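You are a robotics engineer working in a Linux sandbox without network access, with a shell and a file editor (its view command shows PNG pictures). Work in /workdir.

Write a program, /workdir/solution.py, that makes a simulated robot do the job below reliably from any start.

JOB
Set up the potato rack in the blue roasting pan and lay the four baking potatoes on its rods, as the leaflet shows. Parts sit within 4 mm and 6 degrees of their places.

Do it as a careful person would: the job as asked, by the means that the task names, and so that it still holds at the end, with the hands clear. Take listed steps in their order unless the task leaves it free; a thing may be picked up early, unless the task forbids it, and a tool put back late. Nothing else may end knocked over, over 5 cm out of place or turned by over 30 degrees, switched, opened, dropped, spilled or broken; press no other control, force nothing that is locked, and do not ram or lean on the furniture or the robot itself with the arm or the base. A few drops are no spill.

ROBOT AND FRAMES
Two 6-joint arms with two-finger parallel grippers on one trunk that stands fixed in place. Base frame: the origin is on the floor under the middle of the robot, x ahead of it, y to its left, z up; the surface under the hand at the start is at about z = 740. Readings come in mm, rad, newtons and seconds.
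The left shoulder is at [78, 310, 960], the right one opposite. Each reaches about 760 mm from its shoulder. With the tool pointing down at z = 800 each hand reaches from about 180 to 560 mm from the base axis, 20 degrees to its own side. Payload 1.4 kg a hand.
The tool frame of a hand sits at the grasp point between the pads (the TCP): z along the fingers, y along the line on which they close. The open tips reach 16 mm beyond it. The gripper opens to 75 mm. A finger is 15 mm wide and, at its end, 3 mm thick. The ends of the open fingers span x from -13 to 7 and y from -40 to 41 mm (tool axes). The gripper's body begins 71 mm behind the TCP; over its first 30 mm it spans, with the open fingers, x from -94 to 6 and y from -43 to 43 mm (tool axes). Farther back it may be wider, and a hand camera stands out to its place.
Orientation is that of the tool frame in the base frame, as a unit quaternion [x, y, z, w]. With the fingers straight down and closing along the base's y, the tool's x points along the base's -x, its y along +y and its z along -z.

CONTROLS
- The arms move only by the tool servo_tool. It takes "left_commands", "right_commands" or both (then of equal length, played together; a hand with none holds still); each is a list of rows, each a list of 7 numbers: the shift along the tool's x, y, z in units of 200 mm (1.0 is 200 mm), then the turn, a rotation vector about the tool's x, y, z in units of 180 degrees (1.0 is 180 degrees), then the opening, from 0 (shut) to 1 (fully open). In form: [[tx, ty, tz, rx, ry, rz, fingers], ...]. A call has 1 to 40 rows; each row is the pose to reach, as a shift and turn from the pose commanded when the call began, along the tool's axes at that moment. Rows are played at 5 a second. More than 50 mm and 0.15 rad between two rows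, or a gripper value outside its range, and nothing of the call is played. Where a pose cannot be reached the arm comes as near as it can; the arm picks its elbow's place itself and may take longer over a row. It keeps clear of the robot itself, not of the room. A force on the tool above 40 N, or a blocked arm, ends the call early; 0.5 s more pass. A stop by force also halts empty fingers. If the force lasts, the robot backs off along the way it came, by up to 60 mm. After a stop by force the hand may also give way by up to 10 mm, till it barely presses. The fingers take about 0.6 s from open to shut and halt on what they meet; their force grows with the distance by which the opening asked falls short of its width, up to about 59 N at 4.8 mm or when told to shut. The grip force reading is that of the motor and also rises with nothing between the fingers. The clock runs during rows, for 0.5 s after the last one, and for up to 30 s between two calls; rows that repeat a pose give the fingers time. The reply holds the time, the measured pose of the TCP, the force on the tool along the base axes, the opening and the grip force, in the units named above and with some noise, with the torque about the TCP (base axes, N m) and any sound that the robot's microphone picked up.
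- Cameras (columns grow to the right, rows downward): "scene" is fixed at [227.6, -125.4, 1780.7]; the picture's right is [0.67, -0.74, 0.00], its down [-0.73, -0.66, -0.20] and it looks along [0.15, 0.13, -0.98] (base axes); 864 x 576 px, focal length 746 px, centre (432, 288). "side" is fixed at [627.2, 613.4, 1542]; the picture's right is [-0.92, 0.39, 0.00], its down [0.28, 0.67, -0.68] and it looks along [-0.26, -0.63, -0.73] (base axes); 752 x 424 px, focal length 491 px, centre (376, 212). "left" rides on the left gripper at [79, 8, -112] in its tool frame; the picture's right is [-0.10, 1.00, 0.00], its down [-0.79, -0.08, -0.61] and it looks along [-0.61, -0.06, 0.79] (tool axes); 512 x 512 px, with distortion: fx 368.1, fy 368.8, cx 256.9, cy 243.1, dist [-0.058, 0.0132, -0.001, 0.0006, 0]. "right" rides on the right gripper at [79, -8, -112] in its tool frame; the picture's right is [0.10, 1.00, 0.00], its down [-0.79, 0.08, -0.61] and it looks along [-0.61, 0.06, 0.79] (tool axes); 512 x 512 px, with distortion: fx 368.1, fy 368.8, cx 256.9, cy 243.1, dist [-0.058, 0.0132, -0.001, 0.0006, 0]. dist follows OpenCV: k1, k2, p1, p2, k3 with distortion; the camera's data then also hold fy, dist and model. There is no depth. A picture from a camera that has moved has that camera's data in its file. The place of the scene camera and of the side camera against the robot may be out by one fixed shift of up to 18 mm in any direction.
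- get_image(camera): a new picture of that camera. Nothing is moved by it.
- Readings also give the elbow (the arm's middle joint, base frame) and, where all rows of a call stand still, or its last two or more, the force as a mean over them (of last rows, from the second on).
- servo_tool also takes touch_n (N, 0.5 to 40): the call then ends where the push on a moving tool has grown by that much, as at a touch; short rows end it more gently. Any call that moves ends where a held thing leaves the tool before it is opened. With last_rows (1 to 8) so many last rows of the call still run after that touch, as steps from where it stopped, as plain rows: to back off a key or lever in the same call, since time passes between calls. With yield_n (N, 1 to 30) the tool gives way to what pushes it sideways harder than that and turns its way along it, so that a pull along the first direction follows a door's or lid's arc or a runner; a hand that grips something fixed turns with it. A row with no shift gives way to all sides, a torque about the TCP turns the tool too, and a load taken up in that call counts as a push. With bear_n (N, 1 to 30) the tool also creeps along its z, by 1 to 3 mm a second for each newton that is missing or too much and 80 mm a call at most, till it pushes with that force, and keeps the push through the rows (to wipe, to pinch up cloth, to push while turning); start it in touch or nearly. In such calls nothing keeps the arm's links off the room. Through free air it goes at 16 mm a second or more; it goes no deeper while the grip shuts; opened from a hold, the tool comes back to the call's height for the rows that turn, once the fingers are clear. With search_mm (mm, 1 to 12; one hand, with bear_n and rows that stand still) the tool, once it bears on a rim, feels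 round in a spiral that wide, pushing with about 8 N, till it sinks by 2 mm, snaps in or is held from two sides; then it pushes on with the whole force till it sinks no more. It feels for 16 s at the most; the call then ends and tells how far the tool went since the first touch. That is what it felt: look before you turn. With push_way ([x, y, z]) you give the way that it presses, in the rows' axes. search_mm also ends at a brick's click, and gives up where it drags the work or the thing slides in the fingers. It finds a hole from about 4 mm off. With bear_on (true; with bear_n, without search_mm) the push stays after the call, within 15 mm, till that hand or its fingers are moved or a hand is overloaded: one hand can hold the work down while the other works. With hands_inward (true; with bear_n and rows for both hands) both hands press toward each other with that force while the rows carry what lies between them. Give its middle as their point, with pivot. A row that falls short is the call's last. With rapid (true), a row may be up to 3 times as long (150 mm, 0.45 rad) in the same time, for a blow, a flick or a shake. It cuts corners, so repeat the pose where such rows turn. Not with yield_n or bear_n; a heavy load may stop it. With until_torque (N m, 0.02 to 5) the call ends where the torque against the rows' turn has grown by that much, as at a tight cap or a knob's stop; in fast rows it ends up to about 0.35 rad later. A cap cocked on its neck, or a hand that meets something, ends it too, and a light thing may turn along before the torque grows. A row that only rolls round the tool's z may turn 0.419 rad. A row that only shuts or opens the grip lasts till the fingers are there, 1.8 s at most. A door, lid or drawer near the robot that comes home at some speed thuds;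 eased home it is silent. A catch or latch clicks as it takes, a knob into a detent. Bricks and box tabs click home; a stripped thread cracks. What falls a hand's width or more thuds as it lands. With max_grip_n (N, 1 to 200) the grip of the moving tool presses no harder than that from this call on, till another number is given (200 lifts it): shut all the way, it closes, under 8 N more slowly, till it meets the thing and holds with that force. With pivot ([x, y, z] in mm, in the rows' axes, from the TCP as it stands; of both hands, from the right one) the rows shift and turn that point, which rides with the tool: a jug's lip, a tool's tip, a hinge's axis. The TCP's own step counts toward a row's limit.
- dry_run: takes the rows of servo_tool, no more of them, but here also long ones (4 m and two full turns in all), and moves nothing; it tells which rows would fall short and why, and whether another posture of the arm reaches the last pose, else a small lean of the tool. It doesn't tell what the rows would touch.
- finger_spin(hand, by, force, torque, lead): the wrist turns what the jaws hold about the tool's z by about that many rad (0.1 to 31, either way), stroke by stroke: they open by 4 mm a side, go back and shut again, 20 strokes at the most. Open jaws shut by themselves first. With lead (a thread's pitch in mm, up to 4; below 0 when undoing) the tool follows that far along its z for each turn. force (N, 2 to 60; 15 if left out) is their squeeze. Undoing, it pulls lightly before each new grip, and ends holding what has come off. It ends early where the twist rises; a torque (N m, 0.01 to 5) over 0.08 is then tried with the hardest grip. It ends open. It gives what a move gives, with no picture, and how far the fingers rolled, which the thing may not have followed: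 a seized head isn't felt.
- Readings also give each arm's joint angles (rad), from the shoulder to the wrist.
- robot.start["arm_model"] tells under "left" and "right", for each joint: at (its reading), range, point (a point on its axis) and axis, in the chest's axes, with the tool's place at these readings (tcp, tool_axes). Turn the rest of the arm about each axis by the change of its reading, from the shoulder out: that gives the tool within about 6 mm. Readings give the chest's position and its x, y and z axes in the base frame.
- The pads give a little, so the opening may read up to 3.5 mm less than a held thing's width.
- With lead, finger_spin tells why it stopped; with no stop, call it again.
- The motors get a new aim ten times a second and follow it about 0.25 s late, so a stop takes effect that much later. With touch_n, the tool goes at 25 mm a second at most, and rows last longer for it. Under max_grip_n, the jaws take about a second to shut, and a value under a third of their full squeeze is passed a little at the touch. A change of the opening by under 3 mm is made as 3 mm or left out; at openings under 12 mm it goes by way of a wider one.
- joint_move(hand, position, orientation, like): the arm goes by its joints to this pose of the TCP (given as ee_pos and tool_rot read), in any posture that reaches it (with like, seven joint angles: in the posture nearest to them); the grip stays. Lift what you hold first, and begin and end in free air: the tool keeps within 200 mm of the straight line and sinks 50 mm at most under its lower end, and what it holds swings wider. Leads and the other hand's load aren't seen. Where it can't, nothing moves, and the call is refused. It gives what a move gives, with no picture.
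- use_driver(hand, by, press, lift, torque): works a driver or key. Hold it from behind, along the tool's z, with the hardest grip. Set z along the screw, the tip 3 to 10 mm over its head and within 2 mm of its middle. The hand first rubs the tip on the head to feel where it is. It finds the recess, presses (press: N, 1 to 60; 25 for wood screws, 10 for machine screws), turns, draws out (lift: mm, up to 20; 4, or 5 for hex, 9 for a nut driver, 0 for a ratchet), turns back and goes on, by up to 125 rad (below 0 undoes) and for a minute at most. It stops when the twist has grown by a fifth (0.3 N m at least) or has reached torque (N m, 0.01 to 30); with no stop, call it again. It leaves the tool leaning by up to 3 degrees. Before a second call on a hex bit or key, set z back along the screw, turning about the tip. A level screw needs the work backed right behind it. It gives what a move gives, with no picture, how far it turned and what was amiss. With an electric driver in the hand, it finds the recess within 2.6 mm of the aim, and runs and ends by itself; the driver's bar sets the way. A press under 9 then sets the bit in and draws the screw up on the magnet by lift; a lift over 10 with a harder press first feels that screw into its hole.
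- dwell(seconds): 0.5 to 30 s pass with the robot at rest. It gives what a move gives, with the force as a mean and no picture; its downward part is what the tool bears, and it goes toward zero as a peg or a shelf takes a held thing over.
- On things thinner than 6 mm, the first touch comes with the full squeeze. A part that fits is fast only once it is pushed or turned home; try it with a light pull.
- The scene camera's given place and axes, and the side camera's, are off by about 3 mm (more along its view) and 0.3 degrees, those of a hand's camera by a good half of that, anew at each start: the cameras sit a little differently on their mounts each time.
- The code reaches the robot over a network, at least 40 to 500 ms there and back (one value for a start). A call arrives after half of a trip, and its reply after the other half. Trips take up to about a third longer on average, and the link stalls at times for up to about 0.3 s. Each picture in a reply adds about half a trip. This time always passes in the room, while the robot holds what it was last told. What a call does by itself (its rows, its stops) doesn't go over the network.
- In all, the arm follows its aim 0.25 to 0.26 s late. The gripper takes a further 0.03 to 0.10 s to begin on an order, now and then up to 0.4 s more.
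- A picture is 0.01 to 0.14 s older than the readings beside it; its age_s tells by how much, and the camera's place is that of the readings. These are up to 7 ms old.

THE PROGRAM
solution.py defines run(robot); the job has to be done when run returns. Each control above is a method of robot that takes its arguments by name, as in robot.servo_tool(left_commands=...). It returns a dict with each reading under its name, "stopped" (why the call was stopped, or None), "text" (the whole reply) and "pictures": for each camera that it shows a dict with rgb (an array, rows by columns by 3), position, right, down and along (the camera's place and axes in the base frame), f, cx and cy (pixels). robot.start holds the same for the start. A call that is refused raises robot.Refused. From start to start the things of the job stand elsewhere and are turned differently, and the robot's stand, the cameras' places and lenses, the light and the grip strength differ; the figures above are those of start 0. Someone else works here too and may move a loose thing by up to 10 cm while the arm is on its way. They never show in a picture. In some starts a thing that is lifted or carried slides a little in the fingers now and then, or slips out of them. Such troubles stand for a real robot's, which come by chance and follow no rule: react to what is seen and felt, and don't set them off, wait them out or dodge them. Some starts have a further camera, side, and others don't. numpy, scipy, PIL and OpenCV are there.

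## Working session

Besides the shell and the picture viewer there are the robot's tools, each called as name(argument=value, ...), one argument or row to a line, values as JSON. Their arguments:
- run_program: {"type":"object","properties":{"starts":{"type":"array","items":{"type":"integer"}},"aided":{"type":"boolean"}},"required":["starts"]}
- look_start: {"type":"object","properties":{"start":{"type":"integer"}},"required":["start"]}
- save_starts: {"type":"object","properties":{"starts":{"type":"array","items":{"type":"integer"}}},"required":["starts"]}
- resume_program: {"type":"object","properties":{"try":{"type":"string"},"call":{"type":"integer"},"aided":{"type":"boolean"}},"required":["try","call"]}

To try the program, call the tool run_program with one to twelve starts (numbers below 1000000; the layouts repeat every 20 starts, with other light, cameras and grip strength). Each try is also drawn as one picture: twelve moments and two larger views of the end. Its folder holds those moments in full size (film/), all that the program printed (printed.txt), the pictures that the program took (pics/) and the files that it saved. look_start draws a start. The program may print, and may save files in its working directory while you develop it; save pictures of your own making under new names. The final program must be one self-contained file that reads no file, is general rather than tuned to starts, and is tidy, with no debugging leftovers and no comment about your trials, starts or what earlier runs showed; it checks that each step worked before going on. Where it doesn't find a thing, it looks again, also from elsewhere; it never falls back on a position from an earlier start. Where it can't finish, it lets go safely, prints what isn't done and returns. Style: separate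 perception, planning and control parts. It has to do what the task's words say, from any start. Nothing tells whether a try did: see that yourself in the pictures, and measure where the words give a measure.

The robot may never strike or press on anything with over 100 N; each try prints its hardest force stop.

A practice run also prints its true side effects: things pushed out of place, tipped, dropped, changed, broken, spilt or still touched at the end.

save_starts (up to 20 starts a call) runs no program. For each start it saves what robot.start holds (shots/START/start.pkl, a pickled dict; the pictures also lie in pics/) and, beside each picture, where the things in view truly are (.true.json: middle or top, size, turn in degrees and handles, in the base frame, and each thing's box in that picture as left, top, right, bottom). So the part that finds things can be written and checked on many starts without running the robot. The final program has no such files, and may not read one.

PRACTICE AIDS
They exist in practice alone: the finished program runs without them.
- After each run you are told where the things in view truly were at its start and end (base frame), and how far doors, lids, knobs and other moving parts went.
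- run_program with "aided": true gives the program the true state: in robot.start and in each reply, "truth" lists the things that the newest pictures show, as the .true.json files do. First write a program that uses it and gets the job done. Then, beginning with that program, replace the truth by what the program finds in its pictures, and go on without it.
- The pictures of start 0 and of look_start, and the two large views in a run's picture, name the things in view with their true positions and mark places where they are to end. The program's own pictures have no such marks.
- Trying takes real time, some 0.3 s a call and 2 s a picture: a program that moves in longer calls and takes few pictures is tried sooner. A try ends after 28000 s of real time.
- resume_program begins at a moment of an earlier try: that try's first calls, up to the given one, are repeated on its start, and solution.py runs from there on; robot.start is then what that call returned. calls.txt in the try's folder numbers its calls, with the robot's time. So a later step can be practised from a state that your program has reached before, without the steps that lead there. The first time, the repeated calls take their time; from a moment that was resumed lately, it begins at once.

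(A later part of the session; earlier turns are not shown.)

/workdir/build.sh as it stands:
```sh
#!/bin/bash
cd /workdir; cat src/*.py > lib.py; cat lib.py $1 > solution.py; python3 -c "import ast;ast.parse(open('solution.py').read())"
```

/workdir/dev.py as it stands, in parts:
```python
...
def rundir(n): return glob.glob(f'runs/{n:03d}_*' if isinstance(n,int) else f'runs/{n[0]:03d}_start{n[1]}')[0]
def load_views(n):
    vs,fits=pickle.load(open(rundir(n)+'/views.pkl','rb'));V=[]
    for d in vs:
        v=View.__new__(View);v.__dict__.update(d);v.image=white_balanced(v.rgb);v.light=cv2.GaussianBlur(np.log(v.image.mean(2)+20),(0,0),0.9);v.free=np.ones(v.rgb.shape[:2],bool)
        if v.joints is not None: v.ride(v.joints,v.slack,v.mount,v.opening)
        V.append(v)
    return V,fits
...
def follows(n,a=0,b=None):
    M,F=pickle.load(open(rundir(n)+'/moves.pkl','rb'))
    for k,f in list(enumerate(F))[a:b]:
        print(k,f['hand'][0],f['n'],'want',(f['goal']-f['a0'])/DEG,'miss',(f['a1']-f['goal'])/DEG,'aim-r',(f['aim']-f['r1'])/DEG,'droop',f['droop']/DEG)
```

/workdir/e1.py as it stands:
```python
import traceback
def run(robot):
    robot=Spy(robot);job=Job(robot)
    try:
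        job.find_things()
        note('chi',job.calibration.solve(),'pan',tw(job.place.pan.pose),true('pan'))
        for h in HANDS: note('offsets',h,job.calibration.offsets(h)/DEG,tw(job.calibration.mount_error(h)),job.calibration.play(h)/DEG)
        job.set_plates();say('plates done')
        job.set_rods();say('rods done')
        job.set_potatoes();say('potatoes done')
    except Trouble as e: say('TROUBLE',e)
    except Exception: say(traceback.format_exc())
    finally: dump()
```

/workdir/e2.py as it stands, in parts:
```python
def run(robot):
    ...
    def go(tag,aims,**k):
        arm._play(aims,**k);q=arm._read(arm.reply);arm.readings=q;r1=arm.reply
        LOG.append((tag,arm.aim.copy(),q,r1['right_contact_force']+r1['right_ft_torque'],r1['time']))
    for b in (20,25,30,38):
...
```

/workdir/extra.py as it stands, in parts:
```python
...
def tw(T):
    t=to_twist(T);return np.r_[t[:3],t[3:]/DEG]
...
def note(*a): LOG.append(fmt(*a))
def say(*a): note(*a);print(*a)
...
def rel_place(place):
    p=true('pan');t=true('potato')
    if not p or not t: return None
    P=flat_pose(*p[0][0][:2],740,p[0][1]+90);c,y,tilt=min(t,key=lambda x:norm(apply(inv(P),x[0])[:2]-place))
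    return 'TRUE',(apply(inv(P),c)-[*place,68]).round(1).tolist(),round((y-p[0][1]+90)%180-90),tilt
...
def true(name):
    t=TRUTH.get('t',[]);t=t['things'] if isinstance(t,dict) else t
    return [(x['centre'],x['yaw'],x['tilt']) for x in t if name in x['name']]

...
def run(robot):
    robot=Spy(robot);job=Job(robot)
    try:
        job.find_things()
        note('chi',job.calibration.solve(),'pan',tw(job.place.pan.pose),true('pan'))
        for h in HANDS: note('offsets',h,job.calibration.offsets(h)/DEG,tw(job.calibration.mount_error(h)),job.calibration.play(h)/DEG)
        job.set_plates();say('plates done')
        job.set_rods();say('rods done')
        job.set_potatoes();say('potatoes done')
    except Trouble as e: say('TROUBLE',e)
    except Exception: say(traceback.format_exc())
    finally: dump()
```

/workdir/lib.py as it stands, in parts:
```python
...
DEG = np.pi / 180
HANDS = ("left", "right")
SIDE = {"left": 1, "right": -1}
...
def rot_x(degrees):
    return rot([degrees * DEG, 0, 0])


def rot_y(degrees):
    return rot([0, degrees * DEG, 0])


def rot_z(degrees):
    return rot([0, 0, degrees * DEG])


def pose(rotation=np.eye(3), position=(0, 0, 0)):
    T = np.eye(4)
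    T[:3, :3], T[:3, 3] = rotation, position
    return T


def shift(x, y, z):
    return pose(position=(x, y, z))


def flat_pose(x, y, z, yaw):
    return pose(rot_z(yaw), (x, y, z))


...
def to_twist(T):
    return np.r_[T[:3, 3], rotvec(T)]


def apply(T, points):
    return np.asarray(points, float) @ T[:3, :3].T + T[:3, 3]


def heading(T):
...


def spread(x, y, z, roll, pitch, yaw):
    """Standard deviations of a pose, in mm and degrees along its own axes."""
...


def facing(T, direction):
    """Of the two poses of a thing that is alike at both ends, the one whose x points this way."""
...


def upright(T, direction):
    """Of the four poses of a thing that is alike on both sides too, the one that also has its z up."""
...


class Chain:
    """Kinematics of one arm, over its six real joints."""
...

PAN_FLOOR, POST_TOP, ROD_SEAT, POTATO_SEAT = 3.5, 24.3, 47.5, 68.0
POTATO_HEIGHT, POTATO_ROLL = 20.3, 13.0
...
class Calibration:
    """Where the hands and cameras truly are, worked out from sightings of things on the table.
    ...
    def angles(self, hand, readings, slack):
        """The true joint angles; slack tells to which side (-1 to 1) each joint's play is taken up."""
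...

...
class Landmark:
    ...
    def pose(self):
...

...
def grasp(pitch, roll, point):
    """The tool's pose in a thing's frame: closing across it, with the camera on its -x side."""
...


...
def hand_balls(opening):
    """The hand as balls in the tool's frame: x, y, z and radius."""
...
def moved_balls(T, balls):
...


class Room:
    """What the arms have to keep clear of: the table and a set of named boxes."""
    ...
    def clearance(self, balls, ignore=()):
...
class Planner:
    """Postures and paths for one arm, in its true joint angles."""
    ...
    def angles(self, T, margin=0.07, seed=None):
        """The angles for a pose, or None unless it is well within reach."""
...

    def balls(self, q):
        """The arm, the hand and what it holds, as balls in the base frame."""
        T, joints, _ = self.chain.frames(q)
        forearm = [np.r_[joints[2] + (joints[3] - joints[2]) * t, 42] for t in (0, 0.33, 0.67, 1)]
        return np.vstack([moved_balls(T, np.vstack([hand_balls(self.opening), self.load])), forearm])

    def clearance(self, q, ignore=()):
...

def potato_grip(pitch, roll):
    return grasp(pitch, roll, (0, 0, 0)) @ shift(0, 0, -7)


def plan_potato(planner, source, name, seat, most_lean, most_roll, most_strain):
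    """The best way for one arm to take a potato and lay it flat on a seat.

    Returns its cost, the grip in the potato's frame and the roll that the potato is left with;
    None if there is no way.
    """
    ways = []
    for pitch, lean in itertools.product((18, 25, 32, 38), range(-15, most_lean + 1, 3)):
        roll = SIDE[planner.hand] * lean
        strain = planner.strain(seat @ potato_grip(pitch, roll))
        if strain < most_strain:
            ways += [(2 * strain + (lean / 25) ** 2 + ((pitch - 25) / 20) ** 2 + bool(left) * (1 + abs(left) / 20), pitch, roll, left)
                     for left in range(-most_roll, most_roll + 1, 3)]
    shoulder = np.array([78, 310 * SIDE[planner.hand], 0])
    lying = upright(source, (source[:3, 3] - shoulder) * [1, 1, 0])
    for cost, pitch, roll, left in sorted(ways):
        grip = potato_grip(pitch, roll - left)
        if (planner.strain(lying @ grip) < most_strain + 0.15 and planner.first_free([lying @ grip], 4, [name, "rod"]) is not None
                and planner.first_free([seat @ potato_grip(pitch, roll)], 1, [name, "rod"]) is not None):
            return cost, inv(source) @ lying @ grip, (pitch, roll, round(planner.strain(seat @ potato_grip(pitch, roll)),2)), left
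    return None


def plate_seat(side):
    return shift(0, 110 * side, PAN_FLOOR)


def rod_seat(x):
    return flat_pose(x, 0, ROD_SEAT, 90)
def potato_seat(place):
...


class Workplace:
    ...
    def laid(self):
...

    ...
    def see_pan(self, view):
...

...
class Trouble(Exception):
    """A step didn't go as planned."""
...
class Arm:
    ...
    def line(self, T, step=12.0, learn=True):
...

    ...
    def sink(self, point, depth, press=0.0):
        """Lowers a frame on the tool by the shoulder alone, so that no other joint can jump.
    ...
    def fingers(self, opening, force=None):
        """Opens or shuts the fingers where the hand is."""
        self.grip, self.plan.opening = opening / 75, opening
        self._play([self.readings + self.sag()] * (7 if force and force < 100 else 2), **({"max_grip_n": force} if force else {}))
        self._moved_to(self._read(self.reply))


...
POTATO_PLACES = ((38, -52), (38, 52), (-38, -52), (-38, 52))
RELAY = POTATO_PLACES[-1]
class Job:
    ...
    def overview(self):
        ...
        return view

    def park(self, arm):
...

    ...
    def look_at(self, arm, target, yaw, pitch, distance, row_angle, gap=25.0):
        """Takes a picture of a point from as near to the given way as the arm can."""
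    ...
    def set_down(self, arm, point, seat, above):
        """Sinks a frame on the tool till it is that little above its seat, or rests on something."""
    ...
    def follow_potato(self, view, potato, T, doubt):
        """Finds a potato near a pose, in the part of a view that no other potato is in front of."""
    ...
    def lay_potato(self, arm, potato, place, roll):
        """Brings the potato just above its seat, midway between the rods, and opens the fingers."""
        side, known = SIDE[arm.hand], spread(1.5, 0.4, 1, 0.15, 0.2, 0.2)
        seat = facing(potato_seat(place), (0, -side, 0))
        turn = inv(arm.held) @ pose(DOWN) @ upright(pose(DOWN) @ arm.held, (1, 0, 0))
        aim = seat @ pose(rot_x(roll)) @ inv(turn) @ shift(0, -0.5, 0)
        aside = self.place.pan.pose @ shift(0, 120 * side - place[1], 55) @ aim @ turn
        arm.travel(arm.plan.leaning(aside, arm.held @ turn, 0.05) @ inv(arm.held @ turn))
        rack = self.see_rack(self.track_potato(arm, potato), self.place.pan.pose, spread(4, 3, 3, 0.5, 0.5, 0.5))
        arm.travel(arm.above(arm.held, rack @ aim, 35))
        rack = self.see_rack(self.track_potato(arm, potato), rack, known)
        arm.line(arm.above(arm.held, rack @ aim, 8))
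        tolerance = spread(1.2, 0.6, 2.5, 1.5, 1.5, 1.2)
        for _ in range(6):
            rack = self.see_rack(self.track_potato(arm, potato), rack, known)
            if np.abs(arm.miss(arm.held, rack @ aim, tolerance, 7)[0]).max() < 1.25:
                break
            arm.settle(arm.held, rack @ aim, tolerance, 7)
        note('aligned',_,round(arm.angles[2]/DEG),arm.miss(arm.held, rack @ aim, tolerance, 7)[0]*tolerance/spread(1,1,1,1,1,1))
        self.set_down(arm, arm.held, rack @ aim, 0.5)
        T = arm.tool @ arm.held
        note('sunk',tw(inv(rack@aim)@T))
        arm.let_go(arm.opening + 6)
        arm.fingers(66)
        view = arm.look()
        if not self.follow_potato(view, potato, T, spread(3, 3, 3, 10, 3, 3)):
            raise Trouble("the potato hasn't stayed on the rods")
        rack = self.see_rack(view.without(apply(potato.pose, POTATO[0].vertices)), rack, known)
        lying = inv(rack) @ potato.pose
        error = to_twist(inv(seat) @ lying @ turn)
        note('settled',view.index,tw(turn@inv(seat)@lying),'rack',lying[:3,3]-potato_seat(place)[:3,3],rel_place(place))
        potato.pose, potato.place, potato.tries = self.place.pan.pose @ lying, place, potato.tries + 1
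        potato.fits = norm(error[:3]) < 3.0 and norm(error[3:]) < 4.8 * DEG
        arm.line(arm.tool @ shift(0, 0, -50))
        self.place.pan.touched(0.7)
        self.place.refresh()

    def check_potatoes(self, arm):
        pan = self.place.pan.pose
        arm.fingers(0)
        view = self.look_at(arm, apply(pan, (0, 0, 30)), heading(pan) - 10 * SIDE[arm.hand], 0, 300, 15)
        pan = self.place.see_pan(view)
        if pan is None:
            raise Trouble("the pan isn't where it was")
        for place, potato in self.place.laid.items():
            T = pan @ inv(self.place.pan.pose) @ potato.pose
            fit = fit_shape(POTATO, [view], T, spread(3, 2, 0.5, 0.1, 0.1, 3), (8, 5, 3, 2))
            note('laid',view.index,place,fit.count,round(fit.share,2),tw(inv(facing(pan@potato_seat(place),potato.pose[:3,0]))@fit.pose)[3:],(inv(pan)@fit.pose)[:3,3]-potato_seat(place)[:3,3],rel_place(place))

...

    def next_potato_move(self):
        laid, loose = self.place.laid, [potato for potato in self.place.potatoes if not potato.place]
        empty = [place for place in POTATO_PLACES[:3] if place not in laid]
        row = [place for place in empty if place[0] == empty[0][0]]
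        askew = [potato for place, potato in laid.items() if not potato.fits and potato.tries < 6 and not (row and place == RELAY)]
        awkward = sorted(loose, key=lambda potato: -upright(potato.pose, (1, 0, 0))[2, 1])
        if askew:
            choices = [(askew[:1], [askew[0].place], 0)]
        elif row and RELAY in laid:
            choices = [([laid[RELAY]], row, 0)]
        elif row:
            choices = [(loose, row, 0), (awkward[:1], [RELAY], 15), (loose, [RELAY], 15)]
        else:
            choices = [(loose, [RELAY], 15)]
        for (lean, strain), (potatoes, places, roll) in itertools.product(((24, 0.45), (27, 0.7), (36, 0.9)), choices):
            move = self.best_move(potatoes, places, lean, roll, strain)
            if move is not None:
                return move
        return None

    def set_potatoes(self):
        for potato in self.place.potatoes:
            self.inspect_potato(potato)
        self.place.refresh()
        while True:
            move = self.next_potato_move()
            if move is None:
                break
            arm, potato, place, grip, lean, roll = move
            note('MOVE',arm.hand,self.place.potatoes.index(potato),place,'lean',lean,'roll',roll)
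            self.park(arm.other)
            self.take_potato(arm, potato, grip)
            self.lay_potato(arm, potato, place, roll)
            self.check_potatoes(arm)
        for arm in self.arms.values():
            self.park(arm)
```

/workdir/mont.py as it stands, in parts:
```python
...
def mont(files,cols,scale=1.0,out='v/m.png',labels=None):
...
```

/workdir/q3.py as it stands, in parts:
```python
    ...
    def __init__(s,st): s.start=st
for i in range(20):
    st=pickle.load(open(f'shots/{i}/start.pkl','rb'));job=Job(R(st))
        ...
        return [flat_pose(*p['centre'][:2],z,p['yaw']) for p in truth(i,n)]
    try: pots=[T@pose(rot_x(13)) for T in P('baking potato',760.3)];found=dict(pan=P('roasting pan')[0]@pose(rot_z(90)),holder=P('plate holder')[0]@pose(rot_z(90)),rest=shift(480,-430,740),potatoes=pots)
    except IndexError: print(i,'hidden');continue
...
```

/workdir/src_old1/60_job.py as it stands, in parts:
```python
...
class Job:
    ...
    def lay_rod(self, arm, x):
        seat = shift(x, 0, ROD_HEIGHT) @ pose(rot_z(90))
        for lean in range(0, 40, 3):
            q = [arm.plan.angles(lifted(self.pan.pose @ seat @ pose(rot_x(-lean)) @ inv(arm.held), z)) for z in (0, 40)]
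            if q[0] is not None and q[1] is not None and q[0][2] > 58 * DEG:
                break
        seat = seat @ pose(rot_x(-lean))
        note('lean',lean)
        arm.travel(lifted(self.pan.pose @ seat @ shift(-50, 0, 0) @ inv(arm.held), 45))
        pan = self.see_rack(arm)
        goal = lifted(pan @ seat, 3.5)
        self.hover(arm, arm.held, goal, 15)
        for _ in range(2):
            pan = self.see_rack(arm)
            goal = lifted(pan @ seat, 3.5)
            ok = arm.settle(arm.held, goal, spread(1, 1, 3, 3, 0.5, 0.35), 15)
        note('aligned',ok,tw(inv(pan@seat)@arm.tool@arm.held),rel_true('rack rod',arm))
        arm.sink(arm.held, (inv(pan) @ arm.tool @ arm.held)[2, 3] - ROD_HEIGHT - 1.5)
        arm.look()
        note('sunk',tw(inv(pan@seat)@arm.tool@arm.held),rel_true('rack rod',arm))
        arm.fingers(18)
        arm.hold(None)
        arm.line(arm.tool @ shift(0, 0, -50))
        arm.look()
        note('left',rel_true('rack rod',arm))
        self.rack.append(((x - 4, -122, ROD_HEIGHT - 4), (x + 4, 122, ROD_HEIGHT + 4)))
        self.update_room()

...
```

```bash
cd /workdir && grep -v "^   fit" runs/019_start9/log.txt | sed -n '/plates done/,$p' | awk '/^left/{n++} n>=3' | cut -c1-150 | head -90
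```

```text
left ('TRUE', [54.0, -1.0, 48.0], 0, 41)
rod in hand 54 70 0.84 [-1.27 -0.12  1.03 -0.    1.1  -0.  ]
rod in hand 55 74 0.89 [-0.06  0.06  0.43  0.   -0.3   0.  ]
pan seen 55 [-0.34  0.15 -1.23 -0.01  0.13  0.05]
rod in hand 56 68 0.82 [ 0.08  0.01 -0.   -0.    0.   -0.  ]
plate seen 56 [ 0.05  0.28 -1.87]
aligned 0 -22 [ 1.91 -2.51 20.05 -1.02 -0.94 -0.07] ('TRUE', [23.0, 3.0, 67.0], 0, 33)
  sank 20.1 17.4 0.0
  sank 2.7 1.1 2.0
rod in hand 57 59 0.71 [ 0.12  0.09 -0.31  0.    0.2   0.  ]
plate seen 57 [-0.84  0.22 -2.49]
sunk [-0.71  0.9   1.42 -0.71  0.73  0.78] ('TRUE', [20.0, 0.0, 48.0], 0, 31)
left ('TRUE', [-22.0, 0.0, 48.0], 0, 23)
rods done
inspect 59 [-0.84 -0.09  0.89 12.97  0.81 -7.49]
inspect 60 [ 0.4  -0.4   0.49 13.    0.49 -4.71]
inspect 61 [  -2.37    0.92    1.34   -0.68  -19.9  -174.77]
inspect 62 [  -0.21   -1.57    0.92   -0.1   -20.32 -178.14]
MOVE left 2 (38, -52) lean (32, 24, np.float64(0.08)) roll 0
potato seen 63 [-0.08 -0.24  0.33 -0.49  0.9  -0.38]
potato seen 64 [ 0.07  0.   -0.58 -0.2   0.52 -0.  ]
potato in hand 65 [ 1.82  0.7   0.34  0.07 -1.07 -0.53]
potato in hand 66 [-0.7  -0.39 -1.02  3.63  0.35 -1.01]
rack seen 66 [-0.21  0.18  0.78  0.04  0.23 -0.11]
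potato in hand 67 [-0.71  0.02 -0.26 -0.    0.18 -0.28]
rack seen 67 [-1.01 -0.52  1.07  0.01  0.12  0.22]
potato in hand 68 [-0.2  -0.09 -0.03 -0.08  0.12  0.  ]
rack seen 68 [-0.24 -0.2  -0.12  0.04  0.15 -0.02]
potato in hand 69 [ 0.08  0.03  0.03  0.11 -0.01  0.02]
rack seen 69 [-0.19 -0.34 -0.27  0.04  0.19  0.  ]
aligned 1 60 [ 0.14  0.41 -2.62 -0.06 -0.41 -0.19]
  sank 9.6 4.4 0.0
  sank 5.2 1.4 2.0
  sank 3.8 1.3 4.0
  sank 2.5 0.1 6.0
sunk [-2.29 -6.32  2.4  -1.23  0.85  0.36]
rack seen 70 [-0.4  -0.05  2.36  0.02 -0.22  0.05]
settled 70 [-3.53 -6.8  -0.19 -5.91  1.33  2.37] rack [ 6.8  -3.53 -0.19] ('TRUE', [6.0, -3.0, 1.0], 4, 6)
laid 71 (38, -52) 19 0.5 [-6.    0.88 -6.  ] [ 0.65 -0.47 -1.1 ] ('TRUE', [1.0, -1.0, -1.0], -5, 9)
MOVE left 2 (38, -52) lean (32, 24, np.float64(0.08)) roll 0
potato seen 72 [ 2.86  5.69  2.82 -2.23 -2.26 -8.29]
potato seen 73 [-1.04  0.33 -1.95  0.02 -0.    0.15]
potato in hand 74 [ 2.7  -1.51  1.25  3.14 -0.49 -2.74]
potato in hand 75 [ 0.72  0.32  0.24  0.16 -0.29 -0.29]
rack seen 75 [ 1.94  0.26  1.47  0.32  0.23 -0.32]
potato in hand 76 [-0.37 -0.05 -0.1   0.45  0.49 -0.6 ]
rack seen 76 [-2.11  0.14  1.74  0.07 -0.29 -0.06]
potato in hand 77 [ 0.23  0.21  0.32  0.64 -0.02 -0.19]
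rack seen 77 [ 0.2  -0.22 -0.62  0.   -0.08  0.14]
potato in hand 78 [ 0.13  0.17  0.33  0.98 -0.11 -0.55]
rack seen 78 [-0.57 -0.17 -0.64 -0.04  0.02 -0.1 ]
potato in hand 79 [ 0.15  0.16  0.15  0.59 -0.04 -0.44]
rack seen 79 [ 0.44 -0.27  0.84 -0.02  0.12 -0.09]
potato in hand 80 [-0.06  0.09 -0.1  -0.07 -0.02 -0.08]
rack seen 80 [ 0.02 -0.17 -0.11  0.02 -0.17  0.11]
potato in hand 81 [-0.04  0.09  0.06  0.28  0.02  0.09]
rack seen 81 [-0.05 -0.2  -0.78  0.01 -0.08  0.09]
potato in hand 82 [0.02 0.09 0.08 0.28 0.05 0.09]
rack seen 82 [-0.36 -0.23 -0.4  -0.03 -0.02  0.04]
aligned 5 65 [ 1.17  2.06 -5.68 -1.49 -0.82  0.79]
  sank 12.7 0.7 0.0
  sank 12.0 0.2 3.0
  sank 11.8 0.1 6.0
sunk [-3.28 -5.99 11.73  0.16  1.53 -0.82]
rack seen 83 [-0.32 -0.25 -0.41 -0.14  0.12  0.04]
settled 83 [ -3.5  -27.68   1.91  41.47  -0.91   8.76] rack [27.68 -3.5   1.91] ('TRUE', [27.0, -4.0, 1.0], 7, 43)
laid 84 (38, -52) 0 0.0 [41.47 -0.89  8.82] [27.9  -3.51  1.99] ('TRUE', [66.0, 18.0, -25.0], -1, 112)
potatoes done
```

```bash
cd /workdir && python3 - <<'E'
from dev import *
V,F=load_views((19,9));V2,_=load_views((19,10))
ims=[V[i].rgb[:,:,::-1] for i in (69,70,71,73,78,83,84)]+[V2[i].rgb[:,:,::-1] for i in (70,71)]
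mont(ims,3,0.9,'v/a.png',[69,70,71,73,78,83,84,'s10 70','s10 71'])
E
```

```text
(no output)
```

View /workdir/v/a.png

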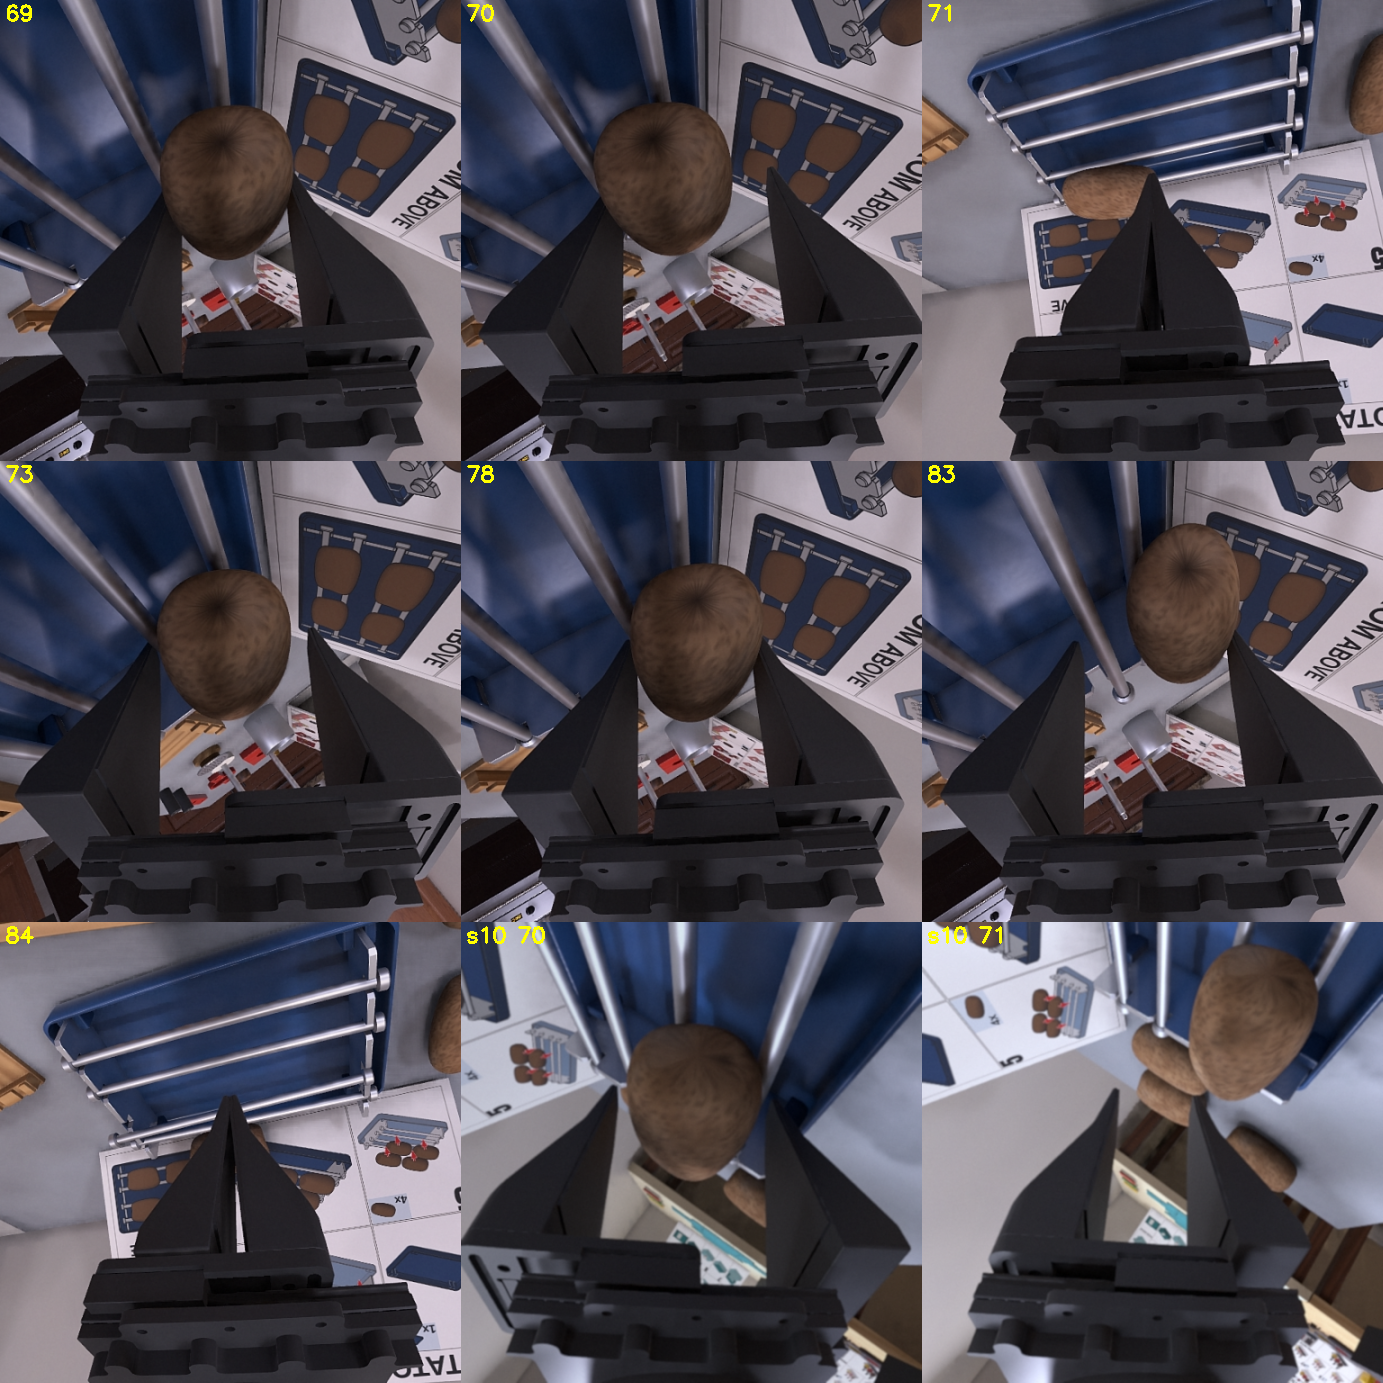

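```bash
cd /workdir && python3 - <<'E'
from dev import *
M,F=pickle.load(open(rundir((19,10))+'/moves.pkl','rb'))
for n,kw,r in M[-5:]: print(n,len(kw['right_commands']),kw['right_commands'][-1][-1],kw.get('max_grip_n'),r['right_gripper_width'],r['right_grip_force'],r['right_contact_force'],r['time'],r['stopped'],r['text'][:100].replace('\n','|'))
st=pickle.load(open('shots/9/start.pkl','rb'));cal=Calibration({h:Chain(st,h) for h in HANDS})
for px,py in ((585,50),(585,-100),(567,-14),(535,-57)):
  for h in HANDS:
    pl=Planner(h,cal,Room())
    for place in POTATO_PLACES[:2]:
        S=facing(shift(px,py,740)@potato_seat(place),(0,-SIDE[h],0));row=[]
        for pitch in (18,28,38,46):
            qs=[pl.angles(S@potato_grip(pitch,SIDE[h]*l),0.04) for l in (9,12,15,18,21)]
            row.append('p%d: '%pitch+' '.join('%2d'%(q[2]/DEG) if q is not None else '--' for q in qs))
        print((px,py),h[0],place,' | '.join(row))
E
```

```text
271 2 0.9066666666666666 None 68.4 0.0 [0.2, 0.7, -0.5] 424.8 None time: 424.8|left_ee_pos: [280.1, 431.7, 965.6]|left_tool_rot: [-0.014, 1.0, -0.002, -0.006]|left_con
272 2 0.9066666666666666 None 68.4 0.1 [1.1, 0.4, -0.6] 426.0 None time: 426.0|left_ee_pos: [280.1, 431.7, 965.6]|left_tool_rot: [-0.014, 1.0, -0.002, -0.006]|left_con
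273 2 0.9066666666666666 None 68.4 0.0 [2.4, 0.6, -1.2] 427.1 None time: 427.1|left_ee_pos: [280.0, 431.7, 965.5]|left_tool_rot: [-0.014, 1.0, -0.002, -0.006]|left_con
274 7 0.0 18 54.5 14.9 [0.0, 0.3, 0.0] 429.2 None time: 429.2|left_ee_pos: [280.0, 431.6, 965.3]|left_tool_rot: [-0.014, 1.0, -0.002, -0.006]|left_con
275 6 0.0 None 35.4 0.0 [-1.0, -0.9, -1.2] 431.2 None time: 431.2|left_ee_pos: [279.9, 431.7, 964.7]|left_tool_rot: [-0.015, 1.0, -0.004, -0.008]|left_con
(585, 50) l (38, -52) p18: -- -- -- -- -- | p28: -- -- -- -- 30 | p38: -- -- -- 36 46 | p46: -- -- 36 45 52
(585, 50) l (38, 52) p18: -- -- 28 43 52 | p28: -- 28 42 52 59 | p38: -- 40 49 57 63 | p46: 33 44 53 59 65
(585, 50) r (38, -52) p18: -- -- -- -- -- | p28: -- -- -- -- 32 | p38: -- -- -- 37 47 | p46: -- -- 37 46 53
(585, 50) r (38, 52) p18: -- -- -- -- -- | p28: -- -- -- -- -- | p38: -- -- -- -- -- | p46: -- -- -- -- --
(585, -100) l (38, -52) p18: -- -- -- -- -- | p28: -- -- -- -- -- | p38: -- -- -- -- -- | p46: -- -- -- -- --
(585, -100) l (38, 52) p18: -- -- -- -- -- | p28: -- -- -- -- -- | p38: -- -- -- -- -- | p46: -- -- -- 27 39
(585, -100) r (38, -52) p18: -- 29 43 53 60 | p28: -- 39 50 58 65 | p38: 31 44 53 60 67 | p46: 34 45 54 60 66
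(585, -100) r (38, 52) p18: -- -- -- -- 35 | p28: -- -- -- 39 49 | p38: -- 25 40 50 57 | p46: -- 37 47 54 61
(567, -14) l (38, -52) p18: -- -- -- -- -- | p28: -- -- -- -- -- | p38: -- -- -- -- 35 | p46: -- -- 27 39 47
(567, -14) l (38, 52) p18: -- -- -- 35 46 | p28: -- 25 41 50 57 | p38: 31 43 52 59 65 | p46: 42 50 57 63 68
(567, -14) r (38, -52) p18: -- -- 34 46 54 | p28: -- 38 48 56 63 | p38: 39 49 56 63 68 | p46: 46 54 61 66 71
(567, -14) r (38, 52) p18: -- -- -- -- -- | p28: -- -- -- -- 28 | p38: -- -- -- 38 47 | p46: -- 29 41 49 55
(535, -57) l (38, -52) p18: -- -- -- -- -- | p28: -- -- -- -- -- | p38: -- -- -- 28 40 | p46: -- 25 38 46 52
(535, -57) l (38, 52) p18: -- -- 29 42 50 | p28: 27 41 50 57 63 | p38: 47 55 61 66 71 | p46: 56 62 67 72 76
(535, -57) r (38, -52) p18: 51 59 66 72 77 | p28: 60 66 72 77 82 | p38: 65 71 76 81 85 | p46: 68 73 78 83 87
(535, -57) r (38, 52) p18: -- -- 36 46 54 | p28: 33 45 53 60 65 | p38: 50 57 63 68 73 | p46: 58 64 69 73 78
```

```bash
cd /workdir && cat > ed.py <<'E'
def sub(path,a,b,new):
    s=open(path).read();i=s.index(a);j=s.index(b,i) if b else len(s);open(path,'w').write(s[:i]+new+s[j:])
def rep(path,a,b):
    s=open(path).read();assert a in s,a;open(path,'w').write(s.replace(a,b))
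G,V,T,C,S,P,W,A,J=('src/%s.py'%n for n in ('10_geometry','20_view','25_things','30_calib','35_scene','40_plan','45_world','50_arm','60_job'))
E
python3 - <<'E'
from ed import *
rep(T,"47.5, 68.0","47.5, 69.4")
rep(P,'''    def balls(self, q):
        """The arm, the hand and what it holds, as balls in the base frame."""''','''    def balls(self, q):
        """The arm, the hand and what it holds, as balls in the base frame."""''')
sub(P,"def potato_grip",None,'''def potato_grip(pitch, roll):
    return grasp(pitch, roll, (0, 0, 0)) @ shift(0, 0, -9)


def plan_potato(planner, source, name, seat, most_roll, most_strain):
    """The best way for one arm to take a potato and lay it flat on a seat.

    Returns its cost, the grip in the potato's frame and the roll that the potato is left with;
    None if there is no way.
    """
    def roomy(T, gap):
        return (planner.room.clearance(moved_balls(T, hand_balls(53)), [name]) > 2.3
                and planner.room.clearance(moved_balls(T, hand_balls(68)), [name]) > gap)

    ways = []
    for pitch, lean in itertools.product((18, 25, 32, 38, 44, 50), range(-15, 22, 3)):
        roll = SIDE[planner.hand] * lean
        strain = planner.strain(seat @ potato_grip(pitch, roll))
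        if strain < most_strain and roomy(seat @ potato_grip(pitch, roll), 1):
            cost = 2 * strain + (lean / 22) ** 2 + ((pitch - 27) / 22) ** 2
            ways += [(cost + bool(left) * (1 + abs(left) / 20), pitch, roll, left)
                     for left in range(-most_roll, most_roll + 1, 3)]
    shoulder = np.array([78, 310 * SIDE[planner.hand], 0])
    lying = upright(source, (source[:3, 3] - shoulder) * [1, 1, 0])
    for cost, pitch, roll, left in sorted(ways):
        grip = potato_grip(pitch, roll - left)
        if abs(roll - left) < 23 and roomy(lying @ grip, 3) and planner.strain(lying @ grip) < most_strain + 0.15:
            return cost, inv(source) @ lying @ grip, (pitch, roll, round(float(planner.strain(seat @ potato_grip(pitch, roll))),2)), left
    return None


''')
sub(J,"    def check_potatoes","    def next_potato_move",'''    def check_row(self, x):
        """Looks whether the potatoes on one pair of rods lie as they should."""
        pan = self.place.pan.pose
        arm = self.arms["left" if pan[1, 3] > 0 else "right"]
        self.park(arm.other)
        arm.fingers(0)
        view = self.look_at(arm, apply(pan, (x, 0, POTATO_SEAT)), heading(pan) - 10 * SIDE[arm.hand], 5, 230, 19)
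        pan = self.place.see_pan(view)
        if pan is None:
            raise Trouble("the pan isn't where it was")
        for place, potato in self.place.laid.items():
            if place[0] == x:
                ok = self.follow_potato(view, potato, pan @ inv(self.place.pan.pose) @ potato.pose, spread(3, 2, 0.7, 6, 3, 3))
                self.judge(potato, inv(pan) @ potato.pose)
                note('laid',view.index,place,ok,tw(inv(facing(pan@potato_seat(place),potato.pose[:3,0]))@potato.pose)[3:],(inv(self.place.pan.pose)@potato.pose)[:3,3]-potato_seat(place)[:3,3],rel_place(place))

    def judge(self, potato, lying):
        """Notes a potato's pose in the pan's frame, and whether that is near enough to its seat."""
        error = to_twist(inv(potato_seat(potato.place)) @ upright(lying, (0, 1, 0)))
        potato.pose = self.place.pan.pose @ lying
        potato.fits = norm(error[:2]) < 3.2 and norm(error[3:]) < 5.0 * DEG

    def best_move(self, potatoes, places, most_roll, most_strain):
        moves, pan = [], self.place.pan.pose
        for arm, potato, place in itertools.product(self.arms.values(), potatoes, places):
            seat = facing(pan @ potato_seat(place), (0, -SIDE[arm.hand], 0))
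            plan = plan_potato(arm.plan, potato.pose, ("potato", potato), seat, most_roll, most_strain)
            if plan is not None:
                in_the_way = len(places) > 1 and place[1] * SIDE[arm.hand] > 0
                moves.append((plan[0] + 1.5 * in_the_way, arm, potato, place, *plan[1:]))
        return min(moves, key=lambda move: move[0])[1:] if moves else None

''')
rep(J,'''        for (lean, strain), (potatoes, places, roll) in itertools.product(((24, 0.45), (27, 0.7), (36, 0.9)), choices):
            move = self.best_move(potatoes, places, lean, roll, strain)''','''        for strain, (potatoes, places, roll) in itertools.product((0.45, 0.65, 0.85), choices):
            move = self.best_move(potatoes, places, roll, strain)''')
rep(J,"            self.check_potatoes(arm)\n","            self.check_row(place[0])\n")
rep(J,"inv(turn) @ shift(0, -0.5, 0)","inv(turn) @ pose(rot_x(1.5) @ rot_y(1), (-0.3, 0.2, 0))")
rep(J,"        self.set_down(arm, arm.held, rack @ aim, 0.5)\n",'''        for _ in range(2):
            height = (inv(rack) @ arm.tool @ arm.held)[2, 3] - POTATO_SEAT
            if height > 2.0:
                note('  sank',height,arm.sink(arm.held, height - 0.8))
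''')
sub(J,"        error = to_twist(inv(seat) @ lying @ turn)\n","        arm.line(arm.tool @ shift(0, 0, -50))",'''        note('settled',view.index,tw(turn@inv(seat)@lying),'rack',lying[:3,3]-potato_seat(place)[:3,3],rel_place(place))
        potato.place, potato.tries = place, potato.tries + 1
        self.judge(potato, lying)
''')
E
./build.sh; python3 - <<'E'
s=open('/workdir/q3.py').read()
s=s.replace("    try: pots=[T@pose(rot_x(13)) for T in P('baking potato',760.3)];","    o=P('baking potato',760.3);o=min(o,key=lambda T:T[0,3]+T[1,3])[:2,3]\n    try: pots=[flat_pose(o[0]+dx,o[1]+dy,760.3,a)@pose(rot_x(13)) for dx,dy,a in ((0,0,-6),(2,98,175),(127,10,-178),(126,88,7))];")
open('/workdir/q3.py','w').write(s)
E
python3 q3.py
```

```text
0 [535. -57.] 4 r0>1 p38 l12 s0.0 r0 | l3>3 p25 l3 s0.0 r9 | r3>0 p25 l9 s0.0 r0 | l1>2 p38 l9 s0.0 r0 | l2>3 p25 l3 s0.0 r0 5
1 hidden
2 [567. -14.] 4 l1>0 p44 l21 s0.4 r0 | l2>1 p38 l18 s0.0 r0 | r0>2 p50 l0 s0.0 r0 | l3>3 p38 l0 s0.0 r0 4
3 [535.   0.] 4 l1>0 p38 l18 s0.1 r0 | l2>1 p32 l12 s0.0 r0 | r0>2 p32 l0 s0.0 r0 | l3>3 p25 l0 s0.0 r0 4
4 hidden
5 hidden
6 [523.  -8.] 4 l1>0 p38 l18 s0.0 r0 | l2>1 p32 l9 s0.0 r0 | r0>2 p32 l0 s0.0 r0 | l3>3 p25 l0 s0.0 r0 4
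7 [ 574. -107.] 4 r0>1 p38 l18 s0.0 r0 | l1>3 p32 l15 s0.0 r0 | r1>0 p32 l12 s0.0 r0 | l2>2 p44 l21 s0.2 r0 | l3>3 p38 l12 s0.0 r12 | r3>3 p32 l3 s0.0 r0 7
8 hidden
9 hidden
10 hidden
11 hidden
12 hidden
13 [528. -70.] 4 r0>1 p38 l9 s0.0 r0 | l3>3 p32 l-3 s0.0 r6 | r3>0 p32 l6 s0.0 r0 | l1>2 p38 l9 s0.0 r0 | l2>3 p25 l3 s0.0 r0 5
14 hidden
15 [526. -19.] 4 l1>0 p38 l18 s0.1 r0 | l2>1 p32 l9 s0.0 r0 | r0>2 p32 l0 s0.0 r0 | l3>3 p25 l0 s0.0 r0 4
16 hidden
17 [523. -54.] 4 r0>1 p38 l9 s0.0 r0 | l1>0 p38 l21 s0.3 r0 | l2>2 p32 l12 s0.0 r0 | l3>3 p32 l0 s0.0 r0 4
18 hidden
19 hidden
```

```bash
cd /workdir && python3 - <<'E'
s=open('/workdir/q3.py').read()
s=s.replace("holder=P('plate holder')[0]@pose(rot_z(90))","holder=P('roasting pan')[0]@pose(rot_z(90))@shift(-165,0,0)").replace("for i in range(20):","for i in (1,4,5,8,9,10,11,12,14,16,18,19):")
open('/workdir/q3.py','w').write(s)
E
python3 q3.py
```

```text
1 [585.   0.] 4 l1>1 p38 l21 s0.0 r0 | l0>3 p38 l0 s0.2 r0 | r0>0 p38 l21 s0.0 r0 | l2>2 p38 l12 s0.0 r0 | l3>3 p38 l0 s0.2 r0 4
4 [564. -57.] 4 r0>1 p50 l15 s0.0 r0 | l3>3 p32 l6 s0.0 r15 | r3>0 p38 l6 s0.4 r0 | l1>2 p38 l15 s0.1 r0 | l2>3 p32 l6 s0.0 r0 4
5 [585. -50.] 4 l1>1 p38 l21 s0.3 r0 | r0>0 p50 l15 s0.1 r0 | l2>2 p38 l21 s0.0 r0 | l3>3 p44 l0 s0.2 r0 4
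8 [575.  46.] 4 l1>0 p38 l21 s0.2 r0 | l2>1 p32 l18 s0.0 r0 | l0>2 p44 l0 s0.1 r0 | l3>3 p32 l0 s0.0 r0 4
9 [585.  50.] 4 l1>0 p38 l21 s0.4 r0 | l2>1 p32 l18 s0.1 r0 | l0>2 p44 l0 s0.2 r0 | l3>3 p38 l0 s0.0 r0 4
10 [ 585. -100.] 2 r0>1 p38 l18 s0.2 r0 | l3>3 p38 l6 s0.4 r15 4
11 [570. -53.] 4 r0>1 p50 l15 s0.4 r0 | l3>3 p38 l0 s0.0 r9 | r3>0 p32 l12 s0.6 r0 | l1>2 p44 l12 s0.0 r0 | l2>3 p32 l3 s0.0 r0 5
12 [576. -63.] 4 r0>1 p50 l15 s0.2 r0 | l3>3 p38 l6 s0.0 r15 | r3>0 p50 l6 s0.8 r0 | l1>2 p38 l21 s0.0 r0 | l2>3 p32 l9 s0.0 r0 5
14 [585. -50.] 4 r0>0 p50 l15 s0.1 r0 | l1>1 p38 l21 s0.3 r0 | l2>2 p38 l21 s0.0 r0 | l3>3 p44 l0 s0.2 r0 4
16 [518.  -1.] 4 l1>0 p38 l15 s0.0 r0 | l2>1 p25 l9 s0.0 r0 | l0>2 p32 l0 s0.0 r0 | l3>3 p25 l0 s0.0 r0 4
18 [584.  -7.] 4 l1>1 p38 l21 s0.0 r0 | l0>3 p38 l0 s0.2 r0 | r0>0 p32 l21 s0.1 r0 | l2>2 p38 l12 s0.1 r0 | l3>3 p38 l0 s0.2 r0 4
19 [585.   0.] 4 l1>1 p38 l21 s0.0 r0 | l0>3 p38 l0 s0.2 r0 | r0>0 p38 l21 s0.0 r0 | l2>2 p38 l12 s0.0 r0 | l3>3 p38 l0 s0.2 r0 4
```

```bash
cd /workdir && python3 - <<'E'
from ed import *
sub(J,"    def next_potato_move","        for strain, (potatoes",'''    def next_potato_move(self):
        """Fills the far row first. What no arm can bring to its place in one go is handed on at the relay place."""
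        laid, loose = self.place.laid, [potato for potato in self.place.potatoes if not potato.place]
        empty = [place for place in POTATO_PLACES[:3] if place not in laid]
        row = [place for place in empty if place[0] == empty[0][0]]
        askew = [([potato], [place], 0) for place, potato in laid.items() if not potato.fits and potato.tries < 6]
        if row and RELAY in laid:
            choices = [([laid[RELAY]], row, 0)] + askew
        else:
            choices = askew + [(loose, row, 0)] + [(loose, [RELAY], 15)] * (RELAY not in laid)
''')
rep(J,'''                moves.append((plan[0] + 1.5 * in_the_way, arm''','''                awkward = place == RELAY and upright(potato.pose, (1, 0, 0))[2, 1] > 0
                moves.append((plan[0] + 1.5 * in_the_way - 0.6 * awkward, arm''')
E
./build.sh; sed -i 's/for i in (1,4,5,8,9,10,11,12,14,16,18,19):/for i in (0,2,4,5,7,10,11,12,13,17):/' q3.py; python3 q3.py
```

```text
0 [535. -57.] 4 r0>1 p38 l12 s0.0 r0 | l1>3 p25 l3 s0.0 r0 | r1>0 p25 l9 s0.0 r0 | l2>2 p38 l9 s0.0 r0 | l3>3 p32 l0 s0.0 r0 6
2 [567. -14.] 4 l1>0 p44 l21 s0.4 r0 | l2>1 p38 l18 s0.0 r0 | r0>2 p50 l0 s0.0 r0 | l3>3 p38 l0 s0.0 r0 4
4 [564. -57.] 4 r0>1 p50 l15 s0.0 r0 | l1>3 p32 l6 s0.0 r0 | r1>0 p32 l12 s0.0 r0 | l2>2 p38 l15 s0.1 r0 | l3>3 p44 l0 s0.0 r0 6
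5 [585. -50.] 4 l1>1 p38 l21 s0.3 r0 | r0>0 p50 l15 s0.1 r0 | l2>2 p38 l21 s0.0 r0 | l3>3 p44 l0 s0.2 r0 4
7 [ 574. -107.] 4 r0>1 p38 l18 s0.0 r0 | l1>3 p32 l15 s0.0 r0 | r1>0 p32 l12 s0.0 r0 | l2>2 p44 l21 s0.2 r0 | l3>3 p38 l12 s0.0 r12 | r3>3 p32 l3 s0.0 r0 6
10 [ 585. -100.] 4 r0>1 p38 l18 s0.2 r0 | l1>3 p38 l12 s0.0 r0 | r1>0 p32 l18 s0.0 r0 | l2>2 p50 l21 s0.1 r0 | l3>3 p50 l0 s0.3 r0 6
11 [570. -53.] 4 r0>1 p50 l15 s0.4 r0 | l1>3 p32 l3 s0.0 r0 | r1>0 p32 l18 s0.0 r0 | l2>2 p44 l12 s0.0 r0 | l3>3 p38 l0 s0.0 r0 5
12 [576. -63.] 4 r0>1 p50 l15 s0.2 r0 | l1>3 p32 l9 s0.0 r0 | r1>0 p25 l18 s0.0 r0 | l2>2 p38 l21 s0.0 r0 | l3>3 p44 l0 s0.1 r0 6
13 [528. -70.] 4 r0>1 p38 l9 s0.0 r0 | l1>3 p25 l3 s0.0 r0 | r1>0 p32 l6 s0.0 r0 | l2>2 p38 l9 s0.0 r0 | l3>3 p32 l0 s0.0 r0 6
17 [523. -54.] 4 r0>1 p38 l9 s0.0 r0 | l1>0 p38 l21 s0.3 r0 | l2>2 p32 l12 s0.0 r0 | l3>3 p32 l0 s0.0 r0 4
```

```bash
cd /workdir && python3 - <<'E'
from ed import *
rep(J,'''            if move is None:
                break
            arm, potato''','''            if move is None:
                self.check_row(POTATO_PLACES[0][0])
                move = self.next_potato_move()
            if move is None:
                break
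            arm, potato''')
s=open('dbg.py').read()
s+='''
def final_report(job):
    for arm in job.arms.values(): job.park(arm)
    job.overview()
    p=true('pan')
    if not p: return
    P=flat_pose(*p[0][0][:2],740,p[0][1]+90);out=[]
    say('FINAL',' '.join('%s,%s,%s/%d/%d'%(*np.round(r[1]).astype(int),r[2],r[3]) for r in map(rel_place,POTATO_PLACES) if r))
'''
open('dbg.py','w').write(s)
s=open('e1.py').read()
s=s.replace("job.set_potatoes();say('potatoes done')","job.set_potatoes();final_report(job)").replace("say('plates done')","note('plates done')").replace("say('rods done')","note('rods done')")
open('e1.py','w').write(s)
E
cat dbg.py e1.py > extra.py; ./build.sh extra.py
```

```text
(no output)
```

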